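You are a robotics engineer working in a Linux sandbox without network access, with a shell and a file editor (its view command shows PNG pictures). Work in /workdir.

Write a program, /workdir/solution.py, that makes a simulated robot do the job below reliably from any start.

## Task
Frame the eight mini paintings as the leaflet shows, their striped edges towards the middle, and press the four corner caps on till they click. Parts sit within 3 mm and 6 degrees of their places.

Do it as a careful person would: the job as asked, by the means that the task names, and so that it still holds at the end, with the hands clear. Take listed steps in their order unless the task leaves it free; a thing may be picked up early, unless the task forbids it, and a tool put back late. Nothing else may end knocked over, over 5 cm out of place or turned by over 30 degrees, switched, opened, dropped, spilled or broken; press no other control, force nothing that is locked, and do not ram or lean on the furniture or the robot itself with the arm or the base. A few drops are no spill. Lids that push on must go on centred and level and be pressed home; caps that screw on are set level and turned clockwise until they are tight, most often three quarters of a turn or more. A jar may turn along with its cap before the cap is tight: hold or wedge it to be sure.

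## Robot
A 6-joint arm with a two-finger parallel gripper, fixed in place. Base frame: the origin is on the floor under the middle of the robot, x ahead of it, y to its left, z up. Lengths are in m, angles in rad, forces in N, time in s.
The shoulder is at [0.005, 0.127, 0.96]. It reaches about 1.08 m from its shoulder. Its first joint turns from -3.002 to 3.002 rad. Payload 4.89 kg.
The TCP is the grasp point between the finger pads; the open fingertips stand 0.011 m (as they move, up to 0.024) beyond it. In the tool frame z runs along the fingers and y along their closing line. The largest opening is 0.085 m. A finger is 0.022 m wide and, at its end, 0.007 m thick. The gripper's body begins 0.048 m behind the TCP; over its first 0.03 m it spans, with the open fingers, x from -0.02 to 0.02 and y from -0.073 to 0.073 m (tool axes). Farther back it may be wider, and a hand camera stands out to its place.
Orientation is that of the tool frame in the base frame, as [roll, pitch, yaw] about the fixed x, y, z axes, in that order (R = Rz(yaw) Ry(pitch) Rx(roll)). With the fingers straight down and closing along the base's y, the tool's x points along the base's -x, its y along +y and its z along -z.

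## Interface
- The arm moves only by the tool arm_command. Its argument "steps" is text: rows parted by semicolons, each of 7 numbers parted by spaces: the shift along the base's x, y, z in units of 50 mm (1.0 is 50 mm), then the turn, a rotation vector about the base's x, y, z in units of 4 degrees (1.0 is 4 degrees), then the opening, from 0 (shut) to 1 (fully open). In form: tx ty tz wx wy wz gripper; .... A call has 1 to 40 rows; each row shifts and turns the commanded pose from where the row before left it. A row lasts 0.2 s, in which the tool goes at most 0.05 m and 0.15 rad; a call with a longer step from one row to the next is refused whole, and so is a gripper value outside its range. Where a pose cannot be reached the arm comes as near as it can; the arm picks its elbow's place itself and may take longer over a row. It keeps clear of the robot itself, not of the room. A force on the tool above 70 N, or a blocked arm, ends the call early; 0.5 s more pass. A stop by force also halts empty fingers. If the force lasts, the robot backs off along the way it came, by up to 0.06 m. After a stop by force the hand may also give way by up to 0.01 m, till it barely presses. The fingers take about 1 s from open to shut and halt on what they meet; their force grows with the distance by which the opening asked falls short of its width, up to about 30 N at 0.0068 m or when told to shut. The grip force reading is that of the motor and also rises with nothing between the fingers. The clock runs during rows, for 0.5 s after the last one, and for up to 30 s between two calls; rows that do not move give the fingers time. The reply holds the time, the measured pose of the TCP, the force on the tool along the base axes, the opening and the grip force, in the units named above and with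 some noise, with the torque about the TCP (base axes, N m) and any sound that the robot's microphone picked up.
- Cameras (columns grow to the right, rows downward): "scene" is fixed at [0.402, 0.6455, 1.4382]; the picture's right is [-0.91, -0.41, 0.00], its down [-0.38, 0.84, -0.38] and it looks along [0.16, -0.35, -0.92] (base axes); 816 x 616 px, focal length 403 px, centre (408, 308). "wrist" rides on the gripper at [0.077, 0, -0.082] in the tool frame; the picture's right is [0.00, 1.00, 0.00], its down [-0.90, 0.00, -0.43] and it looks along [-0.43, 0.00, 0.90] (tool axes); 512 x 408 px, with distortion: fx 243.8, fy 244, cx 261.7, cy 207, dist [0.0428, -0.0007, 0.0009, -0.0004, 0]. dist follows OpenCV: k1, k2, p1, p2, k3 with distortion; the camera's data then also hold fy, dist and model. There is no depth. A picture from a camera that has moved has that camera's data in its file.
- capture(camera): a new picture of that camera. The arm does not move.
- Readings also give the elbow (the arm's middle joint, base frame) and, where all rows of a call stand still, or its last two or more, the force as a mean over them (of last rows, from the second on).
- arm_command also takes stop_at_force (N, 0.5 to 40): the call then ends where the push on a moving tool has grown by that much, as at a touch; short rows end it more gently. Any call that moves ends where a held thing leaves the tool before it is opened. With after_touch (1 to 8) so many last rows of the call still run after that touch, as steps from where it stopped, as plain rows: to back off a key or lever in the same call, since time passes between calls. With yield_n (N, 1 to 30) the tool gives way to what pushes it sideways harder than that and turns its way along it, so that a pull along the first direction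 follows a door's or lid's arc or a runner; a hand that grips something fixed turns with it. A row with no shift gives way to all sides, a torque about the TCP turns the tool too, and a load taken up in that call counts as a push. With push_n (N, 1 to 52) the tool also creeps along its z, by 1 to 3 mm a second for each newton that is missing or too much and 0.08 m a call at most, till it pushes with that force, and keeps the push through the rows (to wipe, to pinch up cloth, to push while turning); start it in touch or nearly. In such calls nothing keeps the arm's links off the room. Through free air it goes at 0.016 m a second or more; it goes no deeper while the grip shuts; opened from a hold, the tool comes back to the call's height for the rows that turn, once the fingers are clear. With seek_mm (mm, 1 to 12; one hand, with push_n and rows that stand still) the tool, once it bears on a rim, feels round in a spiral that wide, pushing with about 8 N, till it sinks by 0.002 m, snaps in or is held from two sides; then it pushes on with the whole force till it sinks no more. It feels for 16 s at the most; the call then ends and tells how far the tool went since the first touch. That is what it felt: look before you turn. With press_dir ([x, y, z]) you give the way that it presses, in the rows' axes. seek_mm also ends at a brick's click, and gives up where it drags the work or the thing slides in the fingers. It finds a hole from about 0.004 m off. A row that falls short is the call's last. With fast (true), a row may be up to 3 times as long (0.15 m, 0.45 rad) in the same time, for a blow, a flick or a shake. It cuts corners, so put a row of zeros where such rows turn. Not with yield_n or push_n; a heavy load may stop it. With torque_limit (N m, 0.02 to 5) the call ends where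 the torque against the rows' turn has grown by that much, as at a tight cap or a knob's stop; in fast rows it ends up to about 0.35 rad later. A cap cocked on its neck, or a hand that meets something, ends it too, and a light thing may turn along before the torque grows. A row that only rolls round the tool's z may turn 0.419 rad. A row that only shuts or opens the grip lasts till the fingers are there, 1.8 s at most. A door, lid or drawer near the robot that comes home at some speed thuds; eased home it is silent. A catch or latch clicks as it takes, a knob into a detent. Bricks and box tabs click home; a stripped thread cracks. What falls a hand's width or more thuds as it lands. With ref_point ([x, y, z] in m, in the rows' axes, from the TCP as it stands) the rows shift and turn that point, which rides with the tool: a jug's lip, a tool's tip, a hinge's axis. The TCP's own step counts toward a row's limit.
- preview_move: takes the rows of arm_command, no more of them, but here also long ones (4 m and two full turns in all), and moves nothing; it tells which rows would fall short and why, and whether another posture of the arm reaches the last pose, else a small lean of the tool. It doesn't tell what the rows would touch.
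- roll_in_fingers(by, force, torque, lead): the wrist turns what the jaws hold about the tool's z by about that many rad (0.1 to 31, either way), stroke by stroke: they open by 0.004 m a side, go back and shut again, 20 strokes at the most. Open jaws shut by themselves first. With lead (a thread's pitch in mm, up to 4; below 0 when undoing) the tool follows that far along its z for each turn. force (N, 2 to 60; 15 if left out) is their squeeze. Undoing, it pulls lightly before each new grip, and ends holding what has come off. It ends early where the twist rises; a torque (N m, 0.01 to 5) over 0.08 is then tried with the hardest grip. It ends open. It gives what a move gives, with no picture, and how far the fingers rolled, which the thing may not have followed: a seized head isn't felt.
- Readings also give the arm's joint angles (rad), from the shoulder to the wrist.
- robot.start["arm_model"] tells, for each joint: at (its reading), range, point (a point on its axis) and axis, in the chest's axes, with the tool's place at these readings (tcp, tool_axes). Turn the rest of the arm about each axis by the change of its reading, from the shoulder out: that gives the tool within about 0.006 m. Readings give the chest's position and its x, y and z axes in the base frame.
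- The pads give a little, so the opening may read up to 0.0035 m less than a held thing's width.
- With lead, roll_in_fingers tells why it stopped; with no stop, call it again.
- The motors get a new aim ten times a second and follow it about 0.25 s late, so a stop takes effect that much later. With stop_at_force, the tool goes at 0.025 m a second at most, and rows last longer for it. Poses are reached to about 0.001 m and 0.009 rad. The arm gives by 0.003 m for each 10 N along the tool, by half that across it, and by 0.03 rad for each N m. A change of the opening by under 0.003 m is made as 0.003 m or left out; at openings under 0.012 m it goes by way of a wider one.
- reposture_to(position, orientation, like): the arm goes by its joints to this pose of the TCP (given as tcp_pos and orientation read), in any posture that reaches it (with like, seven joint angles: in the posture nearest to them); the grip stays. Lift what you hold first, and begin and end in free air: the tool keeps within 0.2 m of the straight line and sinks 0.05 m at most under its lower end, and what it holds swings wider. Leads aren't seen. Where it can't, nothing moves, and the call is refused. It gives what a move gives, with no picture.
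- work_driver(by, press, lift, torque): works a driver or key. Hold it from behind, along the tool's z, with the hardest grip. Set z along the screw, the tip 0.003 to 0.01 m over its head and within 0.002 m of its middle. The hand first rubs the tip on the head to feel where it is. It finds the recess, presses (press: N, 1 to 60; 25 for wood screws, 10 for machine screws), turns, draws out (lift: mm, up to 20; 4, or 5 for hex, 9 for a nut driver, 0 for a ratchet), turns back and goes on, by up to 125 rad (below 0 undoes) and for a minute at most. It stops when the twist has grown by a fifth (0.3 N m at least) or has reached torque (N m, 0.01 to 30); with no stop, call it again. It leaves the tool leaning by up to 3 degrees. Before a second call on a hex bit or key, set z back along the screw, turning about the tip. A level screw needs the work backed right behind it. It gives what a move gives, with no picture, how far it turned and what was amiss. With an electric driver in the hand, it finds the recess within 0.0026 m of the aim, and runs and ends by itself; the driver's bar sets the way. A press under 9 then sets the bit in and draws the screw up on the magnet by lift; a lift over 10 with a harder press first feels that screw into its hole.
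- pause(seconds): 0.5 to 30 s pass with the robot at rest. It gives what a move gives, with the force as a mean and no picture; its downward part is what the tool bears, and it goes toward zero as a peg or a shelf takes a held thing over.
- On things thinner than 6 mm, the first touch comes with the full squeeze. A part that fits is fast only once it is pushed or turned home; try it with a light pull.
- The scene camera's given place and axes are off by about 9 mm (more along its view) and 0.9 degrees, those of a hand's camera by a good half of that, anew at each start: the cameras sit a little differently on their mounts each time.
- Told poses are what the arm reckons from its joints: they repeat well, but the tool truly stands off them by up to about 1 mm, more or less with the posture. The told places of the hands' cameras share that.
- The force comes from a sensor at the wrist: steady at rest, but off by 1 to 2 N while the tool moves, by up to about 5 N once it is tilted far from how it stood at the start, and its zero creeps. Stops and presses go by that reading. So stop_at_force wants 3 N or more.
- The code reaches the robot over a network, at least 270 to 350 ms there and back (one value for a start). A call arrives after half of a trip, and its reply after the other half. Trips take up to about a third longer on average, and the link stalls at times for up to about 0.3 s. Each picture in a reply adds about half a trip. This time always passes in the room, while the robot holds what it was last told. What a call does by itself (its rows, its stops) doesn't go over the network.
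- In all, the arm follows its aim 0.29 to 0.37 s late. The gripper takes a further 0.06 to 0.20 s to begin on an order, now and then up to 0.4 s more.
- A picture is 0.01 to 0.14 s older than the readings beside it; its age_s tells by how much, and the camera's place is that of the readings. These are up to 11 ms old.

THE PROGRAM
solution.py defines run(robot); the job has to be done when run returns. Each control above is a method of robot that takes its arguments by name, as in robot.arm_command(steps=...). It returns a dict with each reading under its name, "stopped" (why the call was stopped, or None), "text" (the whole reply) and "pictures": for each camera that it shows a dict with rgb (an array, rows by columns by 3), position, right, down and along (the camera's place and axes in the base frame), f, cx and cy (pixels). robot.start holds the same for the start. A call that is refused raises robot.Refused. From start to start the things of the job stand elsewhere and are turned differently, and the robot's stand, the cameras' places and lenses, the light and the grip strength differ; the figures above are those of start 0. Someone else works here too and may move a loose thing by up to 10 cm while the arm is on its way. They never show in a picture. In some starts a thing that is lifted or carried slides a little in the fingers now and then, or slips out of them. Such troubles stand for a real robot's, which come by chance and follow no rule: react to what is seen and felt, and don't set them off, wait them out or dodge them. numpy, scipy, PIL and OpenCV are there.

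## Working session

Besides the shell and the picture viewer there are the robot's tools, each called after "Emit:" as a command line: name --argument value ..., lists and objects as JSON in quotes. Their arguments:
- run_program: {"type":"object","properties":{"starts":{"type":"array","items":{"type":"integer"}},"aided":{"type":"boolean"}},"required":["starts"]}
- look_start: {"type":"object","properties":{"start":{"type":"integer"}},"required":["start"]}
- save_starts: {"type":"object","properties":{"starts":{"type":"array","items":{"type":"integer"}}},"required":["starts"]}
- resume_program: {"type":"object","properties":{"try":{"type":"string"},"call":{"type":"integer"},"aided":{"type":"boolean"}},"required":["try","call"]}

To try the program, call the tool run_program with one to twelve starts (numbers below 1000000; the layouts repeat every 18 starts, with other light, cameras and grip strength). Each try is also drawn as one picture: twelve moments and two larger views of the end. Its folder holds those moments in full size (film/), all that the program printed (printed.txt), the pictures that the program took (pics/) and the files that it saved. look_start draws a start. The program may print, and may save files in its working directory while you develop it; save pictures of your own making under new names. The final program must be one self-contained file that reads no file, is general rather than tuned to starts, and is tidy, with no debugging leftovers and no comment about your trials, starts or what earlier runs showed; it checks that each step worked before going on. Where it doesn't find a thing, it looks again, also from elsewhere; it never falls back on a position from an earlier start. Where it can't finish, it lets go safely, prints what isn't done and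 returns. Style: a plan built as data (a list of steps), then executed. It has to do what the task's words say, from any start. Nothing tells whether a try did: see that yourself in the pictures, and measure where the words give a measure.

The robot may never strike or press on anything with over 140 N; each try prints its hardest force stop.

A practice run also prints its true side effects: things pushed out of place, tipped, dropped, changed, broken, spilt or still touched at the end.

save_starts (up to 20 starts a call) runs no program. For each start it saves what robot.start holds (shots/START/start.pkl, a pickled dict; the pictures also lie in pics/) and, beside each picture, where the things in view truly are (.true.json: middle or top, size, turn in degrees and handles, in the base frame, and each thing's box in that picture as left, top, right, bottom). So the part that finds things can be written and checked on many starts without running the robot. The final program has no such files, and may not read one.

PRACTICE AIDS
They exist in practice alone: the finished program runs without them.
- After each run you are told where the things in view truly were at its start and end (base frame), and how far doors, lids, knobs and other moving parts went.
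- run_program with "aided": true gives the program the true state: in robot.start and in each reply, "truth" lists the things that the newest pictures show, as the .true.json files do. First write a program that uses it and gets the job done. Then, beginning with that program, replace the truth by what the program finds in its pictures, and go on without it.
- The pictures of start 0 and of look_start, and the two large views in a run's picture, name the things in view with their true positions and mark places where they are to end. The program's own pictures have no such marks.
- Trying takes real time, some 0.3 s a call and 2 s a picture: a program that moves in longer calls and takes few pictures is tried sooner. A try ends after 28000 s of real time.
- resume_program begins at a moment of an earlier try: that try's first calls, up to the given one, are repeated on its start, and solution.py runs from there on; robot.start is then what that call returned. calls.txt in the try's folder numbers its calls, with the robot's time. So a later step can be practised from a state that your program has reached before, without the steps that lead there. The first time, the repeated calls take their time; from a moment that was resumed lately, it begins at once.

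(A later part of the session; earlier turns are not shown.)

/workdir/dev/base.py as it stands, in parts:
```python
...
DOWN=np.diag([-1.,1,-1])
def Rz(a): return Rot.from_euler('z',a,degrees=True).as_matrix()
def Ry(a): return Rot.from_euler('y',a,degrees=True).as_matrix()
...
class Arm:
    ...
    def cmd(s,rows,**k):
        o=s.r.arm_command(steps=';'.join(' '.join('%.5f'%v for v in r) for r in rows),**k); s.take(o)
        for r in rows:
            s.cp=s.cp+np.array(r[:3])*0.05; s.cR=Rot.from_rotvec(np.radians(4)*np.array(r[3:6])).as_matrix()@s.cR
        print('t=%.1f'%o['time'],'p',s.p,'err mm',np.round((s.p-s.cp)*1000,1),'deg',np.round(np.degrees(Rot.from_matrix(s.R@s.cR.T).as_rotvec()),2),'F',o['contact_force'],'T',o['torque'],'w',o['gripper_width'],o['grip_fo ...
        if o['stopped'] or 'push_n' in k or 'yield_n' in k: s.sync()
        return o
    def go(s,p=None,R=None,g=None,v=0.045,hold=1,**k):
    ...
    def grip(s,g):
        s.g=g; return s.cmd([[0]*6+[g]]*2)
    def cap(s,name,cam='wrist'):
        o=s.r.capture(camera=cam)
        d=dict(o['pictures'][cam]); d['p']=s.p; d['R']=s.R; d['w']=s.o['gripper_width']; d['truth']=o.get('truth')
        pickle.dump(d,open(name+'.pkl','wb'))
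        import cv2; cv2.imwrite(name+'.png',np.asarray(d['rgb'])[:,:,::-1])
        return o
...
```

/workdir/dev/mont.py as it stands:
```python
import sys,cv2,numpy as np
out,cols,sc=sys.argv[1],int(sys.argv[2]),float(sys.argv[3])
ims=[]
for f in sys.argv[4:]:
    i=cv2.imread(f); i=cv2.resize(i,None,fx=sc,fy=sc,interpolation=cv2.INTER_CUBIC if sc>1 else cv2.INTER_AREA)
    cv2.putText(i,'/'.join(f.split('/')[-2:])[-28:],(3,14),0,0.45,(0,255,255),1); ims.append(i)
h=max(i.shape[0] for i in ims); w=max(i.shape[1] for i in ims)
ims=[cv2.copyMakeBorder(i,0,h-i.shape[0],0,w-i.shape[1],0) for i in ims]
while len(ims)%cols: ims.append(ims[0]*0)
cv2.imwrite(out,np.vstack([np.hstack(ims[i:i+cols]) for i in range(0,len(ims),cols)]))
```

View /workdir/tmp/a.png

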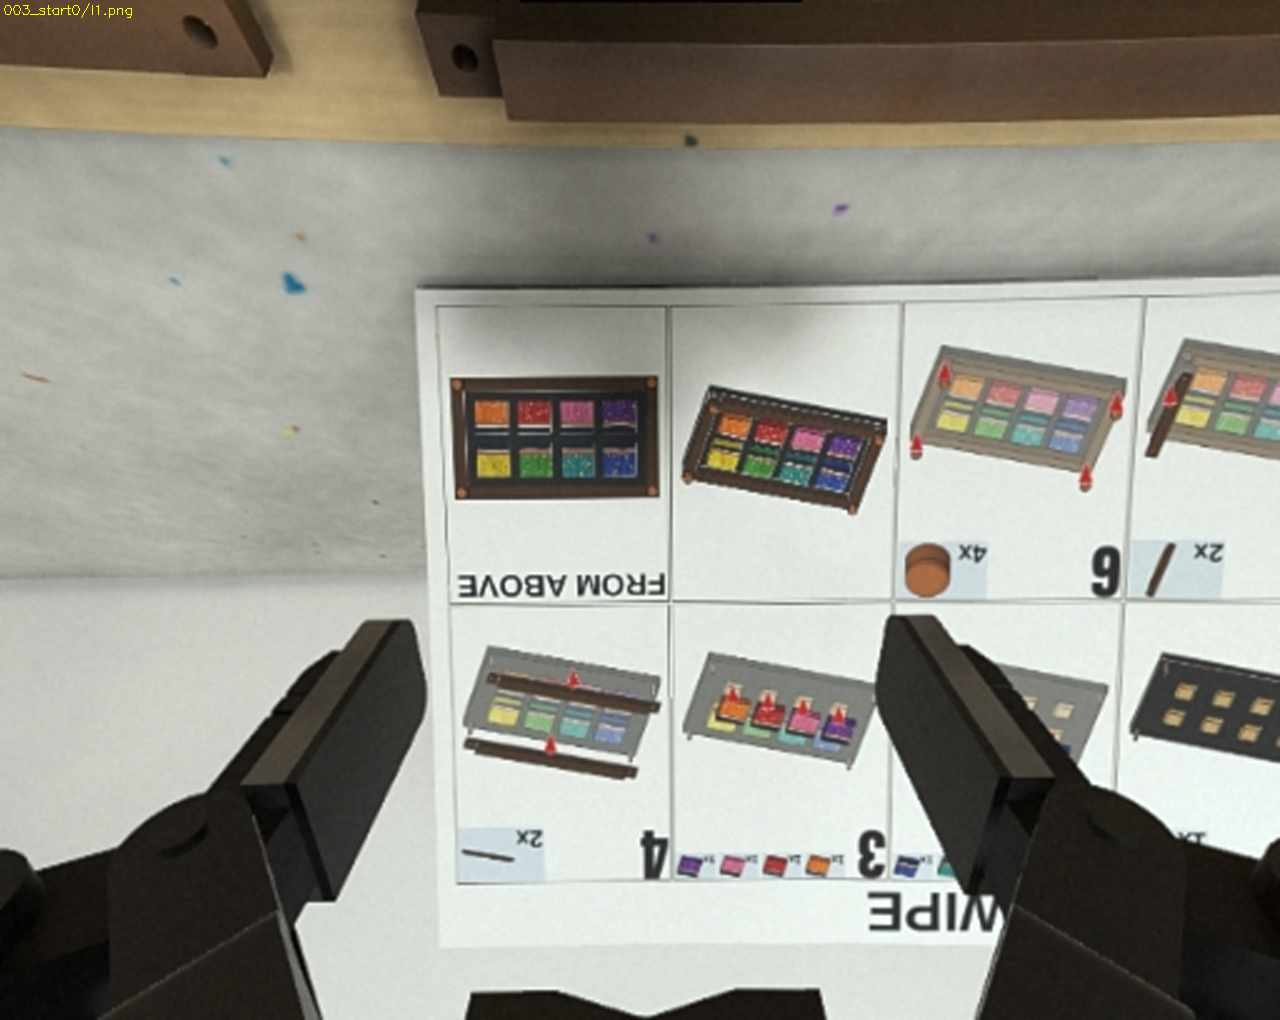

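View /workdir/tmp/b.png

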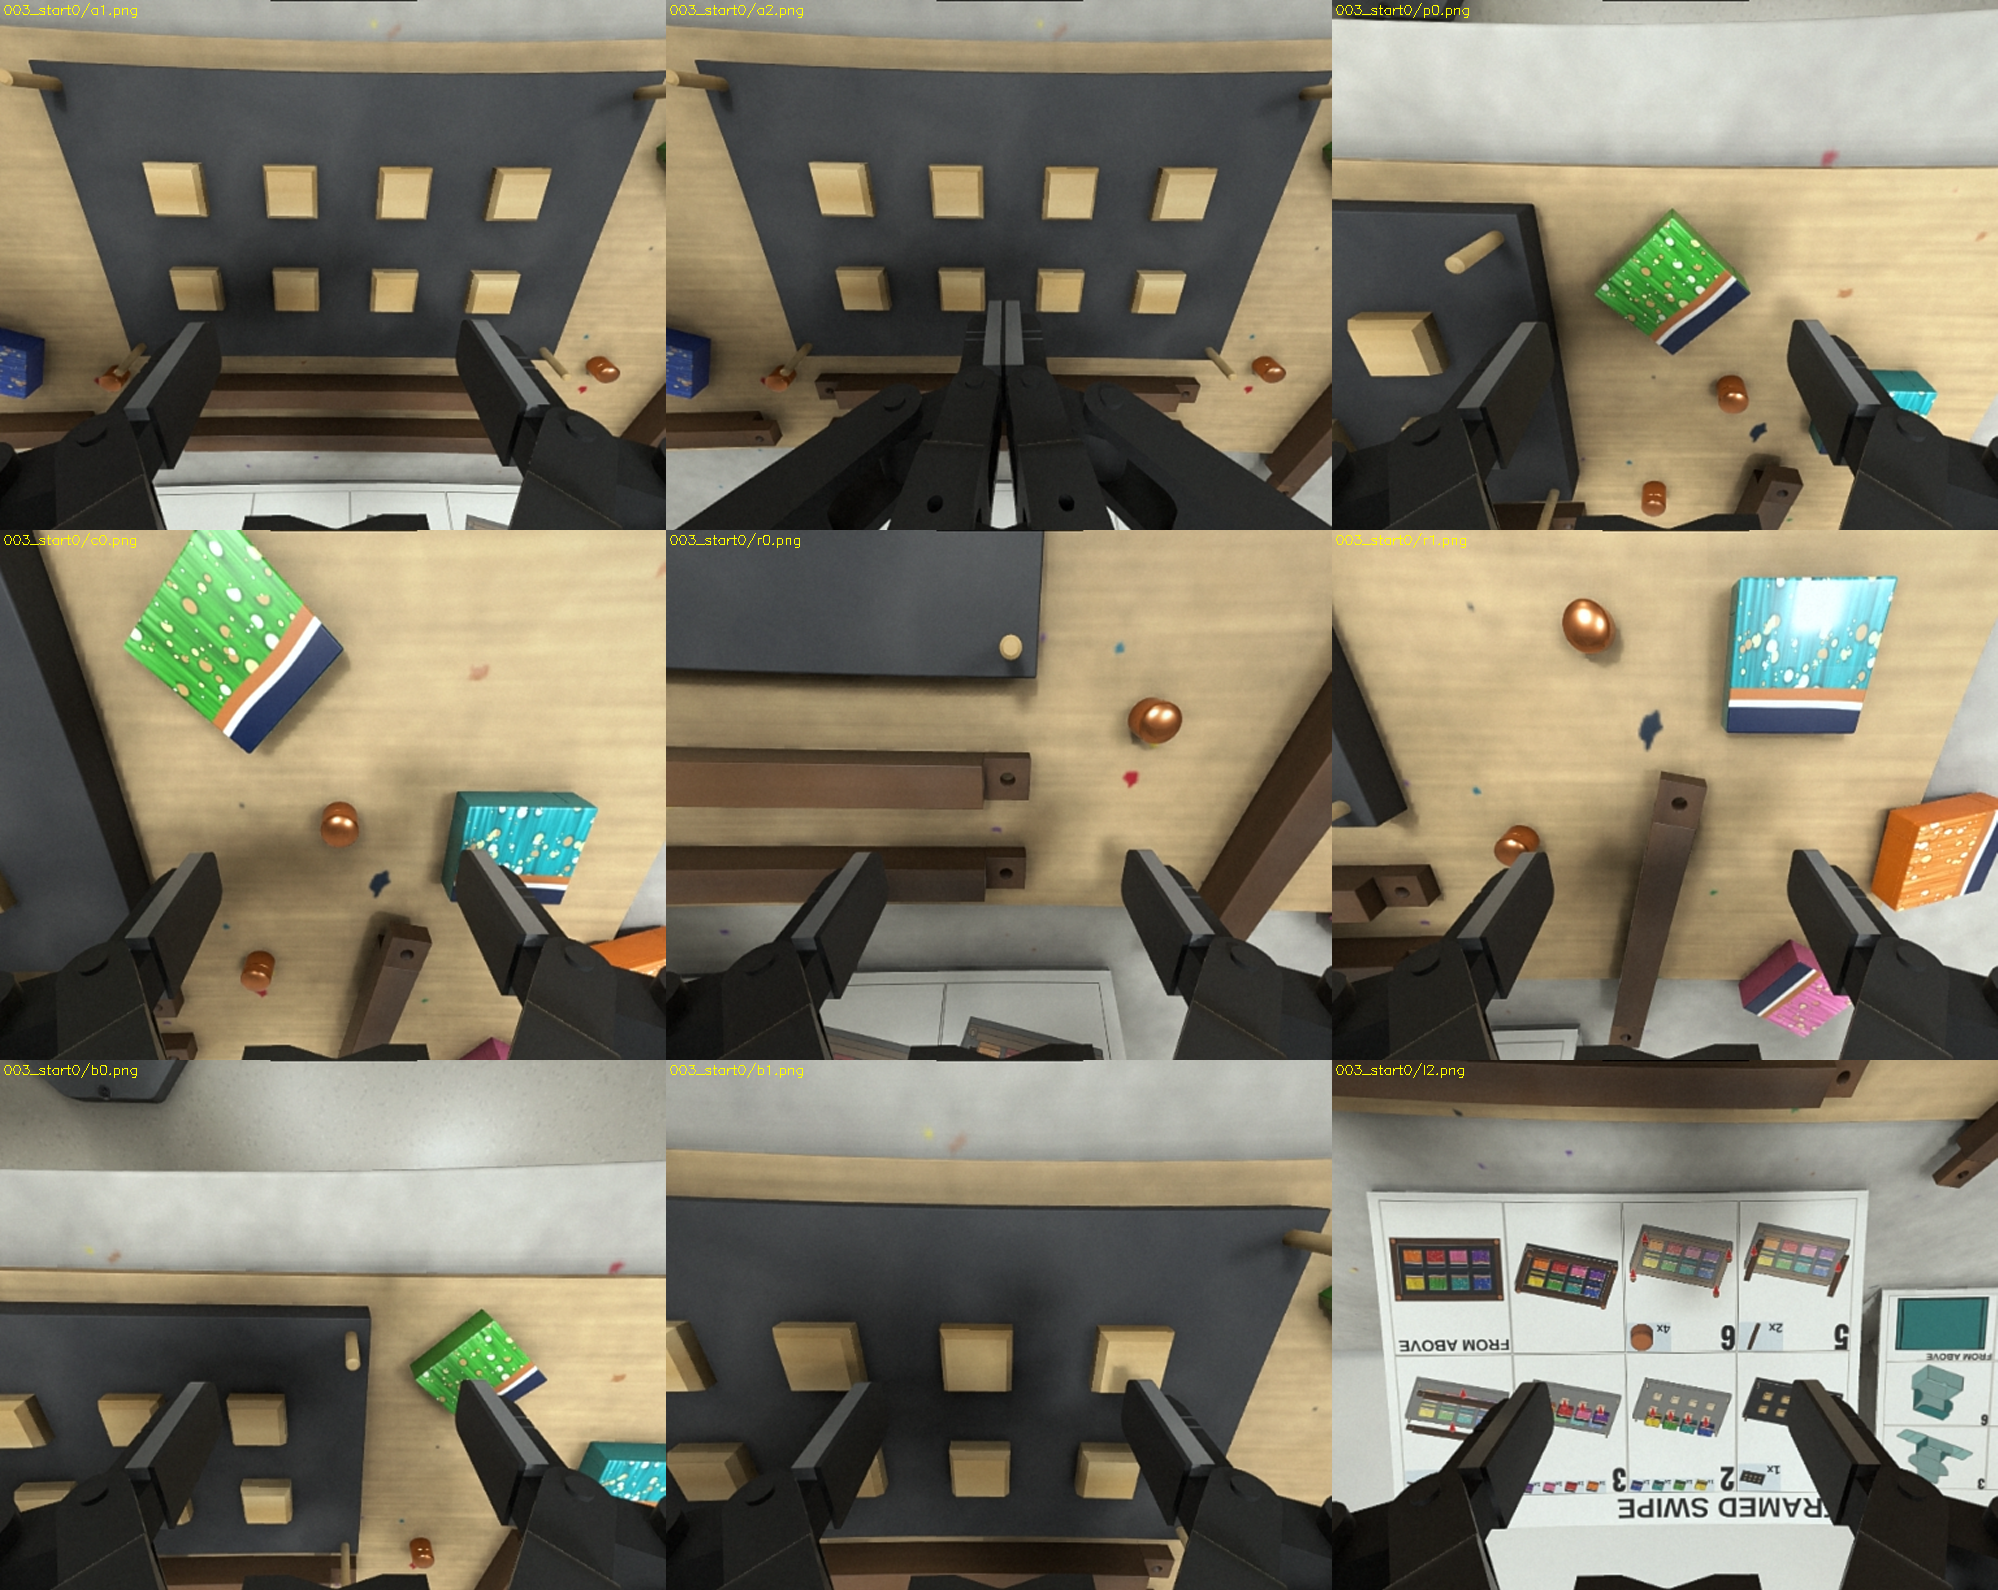

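```bash
cd /workdir; python3 - <<'E'
import json,numpy as np
for i in range(18):
    th={}
    for c in ['scene','wrist']:
        for t in json.load(open(f'/workdir/shots/{i}/pics/000_{c}.true.json'))['things']:
            th[(t['name'],tuple(t['centre']))]=t
    b=[t for t in th.values() if 'backing' in t['name']][0]
    for t in th.values():
        r=np.hypot(t['centre'][0]-0.06,t['centre'][1])
        if r>0.89: print(i,t['name'],t['centre'],t['yaw'],t['tilt'],round(r,3), 'az',round(np.degrees(np.arctan2(t['centre'][1],t['centre'][0]-0.06))))
    print('   ',i,'rel',np.round(np.min([t['centre'] for t in th.values()],0)-b['centre'],2)[:2],np.round(np.max([t['centre'] for t in th.values()],0)-b['centre'],2)[:2],[(np.round(np.array(t['centre'])-b['centre'],3)[:2].tolist(),t['yaw']) for t in th.values() if 'long' in t['name']])
E
python3 dev/mont.py tmp/a.png 4 0.9 shots/{1,2,3,4,5,6,7,9,10,11,12,17}/pics/000_wrist.png
```

```text
0 mini painting [0.756, 0.718, 0.757] 146.0 0 1.0 az 46
0 mini painting [0.654, 0.773, 0.754] 4.0 14 0.975 az 52
0 short frame rail [0.7, 0.626, 0.759] 168.0 0 0.895 az 44
    0 rel [-0.12 -0.4 ] [0.22 0.42] [([0.137, -0.003], -91.0), ([0.189, -0.004], -91.0)]
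    1 rel [-0.12 -0.41] [0.24 0.4 ] [([0.137, 0.0], -90.0), ([0.189, 0.0], -90.0)]
    2 rel [-0.11 -0.45] [0.26 0.37] [([0.152, -0.025], -90.0), ([0.204, -0.025], -90.0)]
3 short frame rail [0.705, 0.637, 0.759] 83.0 0 0.907 az 45
3 corner cap [0.651, 0.724, 0.756] 118.0 0 0.935 az 51
3 corner cap [0.59, 0.718, 0.756] 131.0 0 0.892 az 54
    3 rel [-0.11 -0.42] [0.23 0.41] [([0.137, 0.0], -90.0), ([0.189, 0.0], -90.0)]
4 short frame rail [0.766, 0.598, 0.759] -97.0 0 0.925 az 40
    4 rel [-0.12 -0.38] [0.22 0.42] [([0.137, 0.002], -89.0), ([0.189, 0.002], -89.0)]
    5 rel [-0.12 -0.42] [0.2  0.44] [([0.137, 0.0], -90.0), ([0.191, -0.021], -90.0)]
6 short frame rail [0.656, 0.673, 0.759] -90.0 0 0.899 az 48
6 corner cap [0.552, 0.774, 0.756] 29.0 0 0.917 az 58
    6 rel [-0.04 -0.39] [0.28 0.43] [([0.152, 0.03], -90.0), ([0.204, 0.03], -90.0)]
    7 rel [-0.1  -0.42] [0.2  0.41] [([0.137, 0.002], -89.0), ([0.189, 0.003], -89.0)]
8 short frame rail [0.764, 0.599, 0.759] -90.0 0 0.924 az 40
8 corner cap [0.695, 0.675, 0.756] 176.0 0 0.927 az 47
    8 rel [-0.12 -0.41] [0.19 0.42] [([0.137, -0.001], -90.0), ([0.189, -0.002], -90.0)]
9 mini painting [0.897, 0.624, 0.757] -172.0 0 1.044 az 37
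9 short frame rail [0.713, 0.729, 0.759] 10.0 0 0.979 az 48
9 corner cap [0.655, 0.68, 0.756] -98.0 0 0.904 az 49
    9 rel [-0.12 -0.41] [0.21 0.41] [([0.126, -0.106], 89.0), ([0.189, -0.001], -90.0)]
    10 rel [-0.06 -0.4 ] [0.27 0.37] [([0.175, -0.026], -90.0), ([0.227, -0.026], -90.0)]
11 mini painting [0.828, 0.658, 0.757] -161.0 0 1.011 az 41
11 mini painting [0.72, 0.698, 0.757] 19.0 0 0.961 az 47
11 short frame rail [0.703, 0.803, 0.75] -2.0 90 1.029 az 51
11 corner cap [0.619, 0.722, 0.756] 85.0 0 0.913 az 52
    11 rel [-0.08 -0.39] [0.23 0.46] [([0.17, 0.024], -90.0), ([0.222, 0.024], -90.0)]
12 short frame rail [0.845, 0.49, 0.759] 101.0 0 0.925 az 32
    12 rel [-0.13 -0.36] [0.23 0.41] [([0.143, 0.082], -95.0), ([0.189, -0.005], -91.0)]
13 corner cap [0.777, 0.541, 0.747] -10.0 180 0.898 az 37
    13 rel [-0.12 -0.42] [0.25 0.39] [([0.137, 0.0], -90.0), ([0.189, 0.0], -90.0)]
14 short frame rail [0.695, 0.709, 0.759] 174.0 0 0.952 az 48
14 corner cap [0.694, 0.643, 0.756] -68.0 0 0.903 az 45
    14 rel [-0.11 -0.42] [0.25 0.42] [([0.137, 0.0], -90.0), ([0.189, 0.0], -90.0)]
    15 rel [-0.1  -0.42] [0.21 0.43] [([0.158, 0.007], -90.0), ([0.21, 0.007], -90.0)]
16 short frame rail [0.76, 0.56, 0.759] -90.0 0 0.896 az 39
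    16 rel [-0.12 -0.42] [0.21 0.42] [([0.137, 0.0], -90.0), ([0.189, 0.0], -90.0)]
    17 rel [-0.13 -0.38] [0.19 0.38] [([0.137, 0.002], -89.0), ([0.189, 0.003], -89.0)]
```

View /workdir/tmp/a.png

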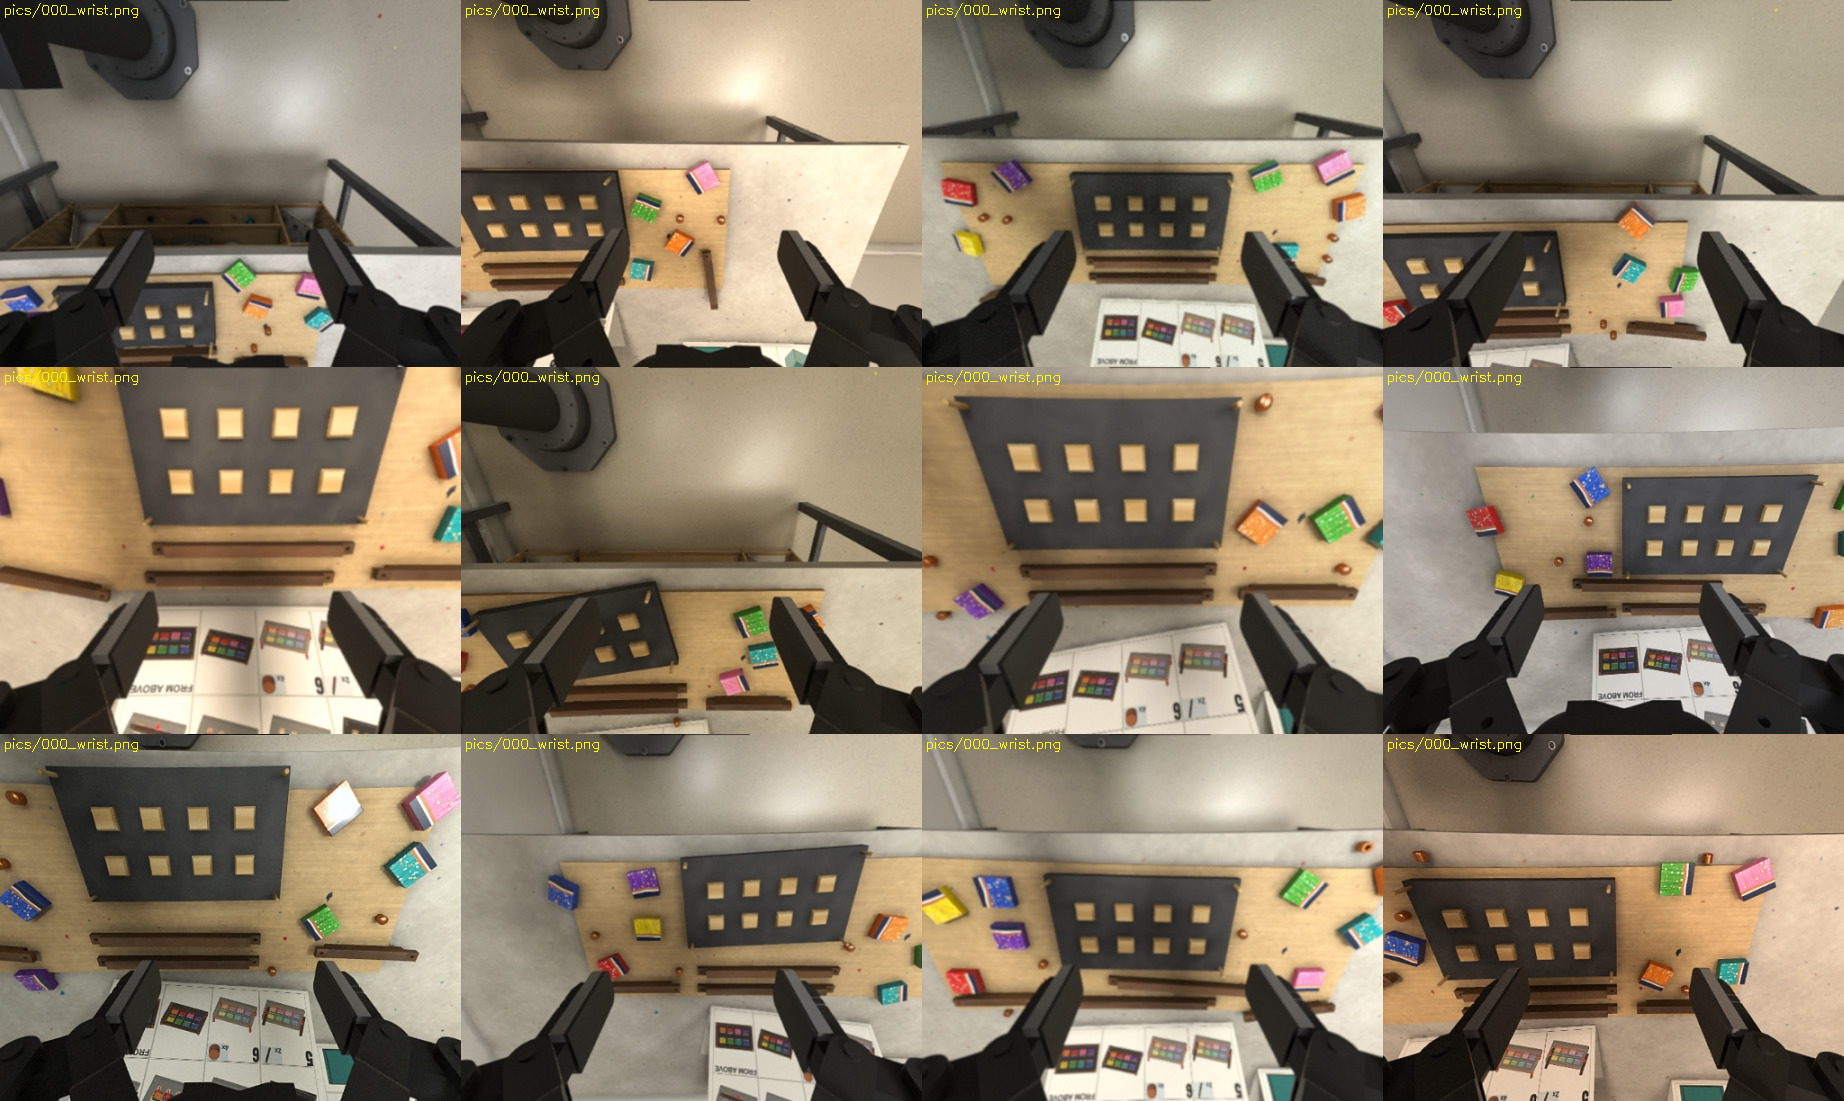

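```bash
cd /workdir; cat > dev/e2.py <<'E'
def run(robot):
    A=Arm(robot)
    A.go([0.47,0.70,0.95],DOWN)
    for g in (1,0.8,0.6,0.4,0.2,0):
        A.go([0.47,0.70,0.783],DOWN,g=g,hold=4)
        o=A.cmd([[0,0,-0.02,0,0,0,g]]*35,stop_at_force=4)
        o=robot.pause(seconds=0.5); print('TOUCH',g,o['gripper_width'],o['tcp_pos'],o['contact_force'],o.get('mean force'))
        print(A.o['text'][:100])
    # painting
    R=Rz(44)@DOWN
    A.go([0.479,0.577,0.85],R,g=1); A.go([0.479,0.577,0.775],R); A.grip(0); A.cap('g0')
    A.go([0.479,0.577,0.9],R); A.cap('g1')
    def show(n):
        A.go([0.45,0.45,1.1],DOWN)
        A.go([0.45,0.57,1.28],Rz(100)@Ry(-125)@DOWN); A.cap(n+'s0','scene')
        A.go([0.43,0.60,1.34],Rz(100)@Ry(-135)@DOWN); A.cap(n+'s1','scene')
        A.go([0.45,0.57,1.25],Rz(90)@Ry(-70)@Rz(-90)@DOWN); A.cap(n+'s2','scene')
        A.go([0.45,0.45,1.1],DOWN)
    show('p')
    A.go([0.479,0.577,0.85],R); A.go([0.479,0.577,0.776],R); A.grip(1); A.go([0.479,0.577,0.85],R)
    R=Rz(45)@DOWN
    A.go([0.647,0.562,0.85],DOWN,g=0.4); A.go([0.647,0.562,0.777]); A.grip(0); A.cap('g2'); A.go([0.647,0.562,0.85]); A.cap('g3')
    show('c')
    A.go([0.647,0.562,0.85]); A.go([0.647,0.562,0.778]); A.grip(0.4); A.go([0.647,0.562,0.85])
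    A.go([0.668,0.351,0.85],Rz(89)@DOWN,g=0.45); A.go([0.668,0.351,0.777]); A.grip(0); A.cap('g4'); A.go([0.668,0.351,0.85]); A.cap('g5')
    A.go([0.615,0.351,0.83]); A.cap('g6')
    A.go([0.668,0.351,0.85]); A.go([0.668,0.351,0.778]); A.grip(0.45); A.go([0.668,0.351,0.85])
E
cat dev/base.py dev/e2.py > solution.py
```

```text
(no output)
```

Emit:
run_program --starts '[0]'

```text
start 0: the program ran to its end; ended at 133 s after 67 calls; force stops 0; side effects: none; picture: runs/004_start0/film.png
truly, at the start (base frame, m): backing board middle [0.531, 0.354, 0.772], turned -91.0 degrees; mini painting middle [0.629, 0.084, 0.757], turned -23.0 degrees; mini painting middle [0.564, 0.688, 0.757], turned 89.0 degrees; mini painting middle [0.479, 0.577, 0.757], turned 134.0 degrees; mini painting middle [0.567, -0.005, 0.757], turned 4.0 degrees; mini painting middle [0.49, 0.066, 0.757], turned 177.0 degrees; mini painting middle [0.756, 0.718, 0.757], turned 146.0 degrees; mini painting middle [0.408, 0.111, 0.756], turned 116.0 degrees; mini painting middle [0.654, 0.773, 0.754], turned 4.0 degrees; long frame rail middle [0.668, 0.351, 0.759], turned -91.0 degrees; short frame rail middle [0.7, 0.626, 0.759], turned 168.0 degrees; long frame rail middle [0.72, 0.35, 0.759], turned -91.0 degrees; short frame rail middle [0.704, 0.055, 0.759], turned -91.0 degrees; corner cap middle [0.647, 0.562, 0.756], turned -51.0 degrees; corner cap middle [0.551, 0.611, 0.756], turned 141.0 degrees; corner cap middle [0.63, -0.051, 0.756], turned 137.0 degrees
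truly, at the end (base frame, m): backing board middle [0.531, 0.354, 0.772], turned -91.0 degrees; mini painting middle [0.629, 0.084, 0.757], turned -23.0 degrees; mini painting middle [0.564, 0.688, 0.757], turned 89.0 degrees; mini painting middle [0.479, 0.578, 0.757], turned 134.0 degrees; mini painting middle [0.567, -0.005, 0.757], turned 4.0 degrees; mini painting middle [0.49, 0.066, 0.757], turned 177.0 degrees; mini painting middle [0.756, 0.718, 0.757], turned 146.0 degrees; mini painting middle [0.408, 0.111, 0.755], turned 116.0 degrees; mini painting middle [0.654, 0.773, 0.754], turned 4.0 degrees; long frame rail middle [0.667, 0.35, 0.759], turned -91.0 degrees; short frame rail middle [0.7, 0.626, 0.759], turned 168.0 degrees; long frame rail middle [0.72, 0.35, 0.759], turned -91.0 degrees; short frame rail middle [0.704, 0.055, 0.759], turned -91.0 degrees; corner cap middle [0.646, 0.562, 0.756], turned -51.0 degrees; corner cap middle [0.551, 0.611, 0.756], turned 141.0 degrees; corner cap middle [0.63, -0.051, 0.756], turned 137.0 degrees
.2  1.7] deg [ 0.32 -0.23  0.21] F [-0.3, 0.1, -0.3] T [-0.01, -0.03, 0.0] w 0.0168 29.3 None {"joints allow a turn about the tool's z of": [2.443, -3.665]}
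t=114.1 p [0.6461 0.5623 0.7798] err mm [-0.9  0.3  1.8] deg [ 0.21 -0.23  0.21] F [-0.1, -0.1, -0.3] T [0.02, 0.0, 0.0] w 0.0339 0.1 None {'mean force': [-0.26, 0.04, -0.31], "joints allow a turn about the tool's z of": [2.443, -3.665]}
t=115.7 p [0.6458 0.5625 0.8512] err mm [-1.2  0.5  1.2] deg [ 0.32 -0.23  0.21] F [-0.1, 0.1, -0.3] T [-0.01, -0.03, 0.0] w 0.0339 0.1 None {"joints allow a turn about the tool's z of": [2.443, -3.665]}
t=119.1 p [0.6678 0.3518 0.8517] err mm [-0.2  0.8  1.7] deg [ 0.11 -0.09  0.24] F [0.0, 0.3, -0.1] T [-0.03, 0.01, 0.0] w 0.0389 0.1 None {"joints allow a turn about the tool's z of": [4.189, -1.745]}
t=120.7 p [0.6672 0.352  0.7785] err mm [-0.8  1.   1.5] deg [ 0.11 -0.15  0.13] F [0.0, -0.2, 0.1] T [0.01, -0.01, 0.02] w 0.0389 0.0 None {"joints allow a turn about the tool's z of": [4.189, -1.745]}
t=122.6 p [0.6672 0.352  0.7787] err mm [-0.8  1.   1.7] deg [ 0.11 -0.15  0.13] F [-0.1, 0.0, 0.3] T [-0.01, -0.02, 0.02] w 0.0199 29.8 None {'mean force': [-0.15, -0.11, 0.15], "joints allow a turn about the tool's z of": [4.189, -1.745]}
t=124.5 p [0.6672 0.3519 0.8524] err mm [-0.8  0.9  2.4] deg [ 0.11 -0.15  0.13] F [0.1, -0.1, -1.0] T [0.01, 0.01, -0.02] w 0.0199 29.7 None {"joints allow a turn about the tool's z of": [4.189, -1.745]}
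t=126.6 p [0.6143 0.3512 0.8315] err mm [-0.7  0.2  1.5] deg [ 0.11 -0.09  0.19] F [0.3, 0.1, -0.9] T [0.01, 0.03, 0.0] w 0.0199 30.0 None {"joints allow a turn about the tool's z of": [4.189, -1.745]}
t=128.6 p [0.6677 0.351  0.8522] err mm [-0.3  0.   2.2] deg [ 0.11 -0.04  0.07] F [0.0, -0.1, -0.8] T [0.01, 0.0, 0.0] w 0.0199 29.8 None {"joints allow a turn about the tool's z of": [4.189, -1.745]}
t=130.0 p [0.6673 0.3512 0.7791] err mm [-0.7  0.2  1.1] deg [ 0.11 -0.04  0.07] F [-0.2, 0.1, -0.8] T [-0.01, -0.03, 0.0] w 0.0199 30.6 None {"joints allow a turn about the tool's z of": [4.189, -1.745]}
t=131.7 p [0.6674 0.3512 0.7793] err mm [-0.6  0.2  1.3] deg [ 0.11 -0.04  0.07] F [-0.1, 0.2, -0.1] T [-0.02, -0.02, 0.01] w 0.0381 0.1 None {'mean force': [-0.12, 0.17, -0.21], "joints allow a turn about the tool's z of": [4.189, -1.745]}
t=133.2 p [0.6677 0.3513 0.8518] err mm [-0.3  0.3  1.8] deg [ 0.23 -0.04  0.07] F [0.0, 0.0, -0.7] T [0.01, 0.0, 0.0] w 0.0381 0.1 None {"joints allow a turn about the tool's z of": [4.189, -1.745]}
```

```bash
cd /workdir; R=runs/004_start0; sed 's/{"joints allow.*//; s/"joints allow.*//' $R/printed.txt | grep -E "^t=|TOUCH" | cut -c1-250 | head -34; python3 dev/mont.py tmp/a.png 3 0.8 $R/{ps0,ps1,ps2,cs0,cs1,cs2}.png;  python3 dev/mont.py tmp/b.png 3 1.1 $R/{g0,g1,g2,g3,g5,g6}.png
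```

```text
t=3.2 p [0.4701 0.6998 0.9495] err mm [ 0.1 -0.2 -0.5] deg [0.03 0.11 0.09] F [0.0, -0.3, 0.0] T [0.05, -0.01, 0.0] w 0.0851 0.0 None 
t=5.7 p [0.4701 0.6992 0.7828] err mm [ 0.1 -0.8 -0.2] deg [0.03 0.   0.09] F [-0.1, -0.4, 0.3] T [0.06, -0.02, 0.03] w 0.0851 0.1 None {'mean force': [0.04, -0.2, 0.06], 
t=11.9 p [0.4702 0.6992 0.7598] err mm [ 0.2 -0.8 11.8] deg [0.03 0.11 0.09] F [-0.3, 0.1, 0.6] T [-0.02, -0.01, 0.0] w 0.0851 0.1 stopped in row 27: the force on the tool changed by as much as was asked; the commanded pose now lies on the row's line
TOUCH 1 0.0851 [0.4702, 0.6992, 0.7598] [-0.2, -0.3, 0.3] [-0.33, -0.07, 0.4]
t=15.1 p [0.4699 0.7004 0.7827] err mm [-0.1  0.4 -0.3] deg [0.03 0.11 0.09] F [0.0, 0.0, -0.4] T [0.01, 0.01, -0.02] w 0.0683 0.1 None {'mean force': [0.04, -0.2, -0.15], 
t=20.2 p [0.4704 0.7008 0.7659] err mm [ 0.4  0.8 17.9] deg [0.03 0.11 0.09] F [-0.2, 0.2, 0.4] T [-0.01, -0.02, 0.0] w 0.0683 0.1 stopped in row 22: the force on the tool changed by as much as was asked; the commanded pose now lies on the row's line
TOUCH 0.8 0.0683 [0.4704, 0.7008, 0.7659] [-0.2, 0.0, -0.4] [-0.3, 0.05, 0.05]
t=23.4 p [0.4697 0.6993 0.7833] err mm [-0.3 -0.7  0.3] deg [ 0.03 -0.   -0.38] F [-0.1, 0.0, -0.6] T [0.0, -0.02, -0.01] w 0.0512 0.0 None {'mean force': [-0.26, -0.02, -0.3], 
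t=27.6 p [0.47   0.6997 0.7696] err mm [ 0.  -0.3 21.6] deg [ 0.03 -0.   -0.38] F [-0.1, -0.1, 0.5] T [0.02, 0.01, 0.01] w 0.0512 0.1 stopped in row 17: the force on the tool changed by as much as was asked; the commanded pose now lies on the row's l
TOUCH 0.6 0.0512 [0.4701, 0.6998, 0.7696] [0.1, -0.3, 0.5] [-0.11, -0.21, 0.27]
t=30.9 p [0.4701 0.6995 0.783 ] err mm [ 0.1 -0.5  0. ] deg [-0.03 -0.    0.09] F [-0.1, 0.1, -0.5] T [-0.01, 0.01, -0.01] w 0.0344 0.1 None {'mean force': [-0.15, 0.02, -0.45], 
t=34.3 p [0.4699 0.6996 0.7722] err mm [-0.1 -0.4 24.2] deg [-0.03 -0.    0.09] F [-0.5, -0.1, 0.6] T [0.02, -0.03, 0.01] w 0.0344 0.1 stopped in row 13: the force on the tool changed by as much as was asked; the commanded pose now lies on the row's 
TOUCH 0.4 0.0344 [0.47, 0.6996, 0.7722] [-0.3, 0.0, 0.1] [-0.23, -0.01, 0.16]
t=37.5 p [0.4697 0.7005 0.783 ] err mm [-0.3  0.5  0. ] deg [-0.03 -0.    0.09] F [-0.3, 0.1, -0.5] T [-0.03, -0.06, -0.01] w 0.0171 0.1 None {'mean force': [-0.21, 0.06, -0.4], 
t=40.9 p [0.47   0.7006 0.7732] err mm [ 0.   0.6 25.2] deg [-0.03 -0.    0.09] F [0.1, -0.5, 0.7] T [0.04, -0.03, 0.0] w 0.0171 0.0 stopped in row 13: the force on the tool changed by as much as was asked; the commanded pose now lies on the row's li
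TOUCH 0.2 0.0171 [0.4699, 0.7007, 0.7732] [0.0, -0.1, 0.2] [-0.02, -0.23, 0.27]
t=44.2 p [0.4694 0.6994 0.7829] err mm [-0.6 -0.6 -0.1] deg [-0.03 -0.    0.09] F [-0.1, 0.1, -0.4] T [-0.01, -0.02, -0.02] w 0.0 21.7 None {'mean force': [-0.17, -0.19, -0.4], 
t=47.7 p [0.4699 0.6996 0.7728] err mm [-0.1 -0.4 24.8] deg [-0.03 -0.    0.09] F [-0.3, 0.2, 0.0] T [-0.05, -0.04, 0.02] w 0.0 20.1 stopped in row 14: the force on the tool changed by as much as was asked; the commanded pose now lies on the row's li
TOUCH 0 0.0 [0.4699, 0.6997, 0.7728] [-0.3, 0.2, -0.1] [-0.3, 0.18, -0.05]
t=51.3 p [0.479  0.5769 0.8502] err mm [ 0.  -0.1  0.2] deg [ 0.23  0.22 -0.02] F [-0.3, 0.4, -0.5] T [-0.05, -0.02, 0.02] w 0.0851 0.0 None 
t=52.9 p [0.4787 0.5771 0.7755] err mm [-0.3  0.1  0.5] deg [ 0.19 -0.06 -0.02] F [-0.3, 0.0, -0.2] T [-0.01, -0.05, 0.01] w 0.0851 0.1 None 
t=55.4 p [0.4787 0.5771 0.7758] err mm [-0.3  0.1  0.8] deg [ 0.19 -0.06 -0.02] F [-0.3, 0.2, -0.2] T [-0.03, -0.06, 0.0] w 0.0512 28.8 None {'mean force': [-0.3, 0.2, -0.07], 
t=57.5 p [0.4787 0.5772 0.9004] err mm [-0.3  0.2  0.4] deg [ 0.19 -0.06 -0.02] F [-0.2, 0.3, -0.4] T [-0.04, -0.04, -0.03] w 0.0512 29.4 None 
t=60.3 p [0.45   0.4499 1.0999] err mm [ 0.  -0.1 -0.1] deg [ 0.03 -0.11 -0.09] F [-0.1, 0.4, -0.3] T [-0.05, 0.0, 0.0] w 0.0512 29.6 None 
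t=65.2 p [0.4501 0.5701 1.2805] err mm [0.1 0.1 0.5] deg [ 0.17 -0.    0.03] F [-5.4, 2.2, -0.4] T [0.21, 0.45, -0.5] w 0.0512 29.2 None 
t=67.3 p [0.4294 0.5996 1.341 ] err mm [-0.6 -0.4  1. ] deg [0.17 0.15 0.38] F [-5.5, 1.9, -0.8] T [0.27, 0.56, -0.43] w 0.0512 30.0 None 
t=71.7 p [0.45   0.5701 1.2513] err mm [-0.   0.1  1.3] deg [-0.01 -0.17 -0.32] F [-4.3, 1.4, 0.4] T [-0.12, -0.18, -0.54] w 0.0512 29.4 None 
t=75.2 p [0.4494 0.4508 1.1011] err mm [-0.6  0.8  1.1] deg [ 0.21  0.11 -0.03] F [-0.1, 0.0, -0.4] T [0.01, 0.0, -0.01] w 0.0512 29.4 None 
t=77.7 p [0.4781 0.5773 0.8501] err mm [-0.9  0.3  0.1] deg [ 0.35 -0.06 -0.19] F [-0.1, 0.0, -0.2] T [0.02, -0.01, 0.0] w 0.0512 29.5 None 
t=79.2 p [0.4781 0.5773 0.7767] err mm [-0.9  0.3  0.7] deg [ 0.26 -0.14 -0.19] F [-0.1, 0.0, -0.2] T [0.0, 0.0, 0.0] w 0.0512 29.4 None 
t=81.1 p [0.4782 0.5773 0.7769] err mm [-0.8  0.3  0.9] deg [ 0.26 -0.14 -0.19] F [0.1, 0.2, 0.1] T [-0.03, 0.03, 0.01] w 0.0851 0.1 None {'mean force': [-0.05, 0.16, -0.05], 
t=82.6 p [0.478  0.5771 0.8508] err mm [-1.   0.1  0.8] deg [ 0.26 -0.14 -0.19] F [-0.2, 0.0, -0.3] T [0.01, -0.02, -0.01] w 0.0851 0.0 None 
t=85.0 p [0.6466 0.5618 0.8507] err mm [-0.4 -0.2  0.7] deg [0.09 0.   0.03] F [-0.3, 0.0, -0.2] T [-0.01, -0.02, 0.0] w 0.0339 0.1 None 
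t=86.5 p [0.6467 0.562  0.7776] err mm [-0.3  0.   0.6] deg [0.09 0.   0.15] F [0.2, 0.0, 0.0] T [0.02, 0.02, 0.01] w 0.0339 0.0 None 
```

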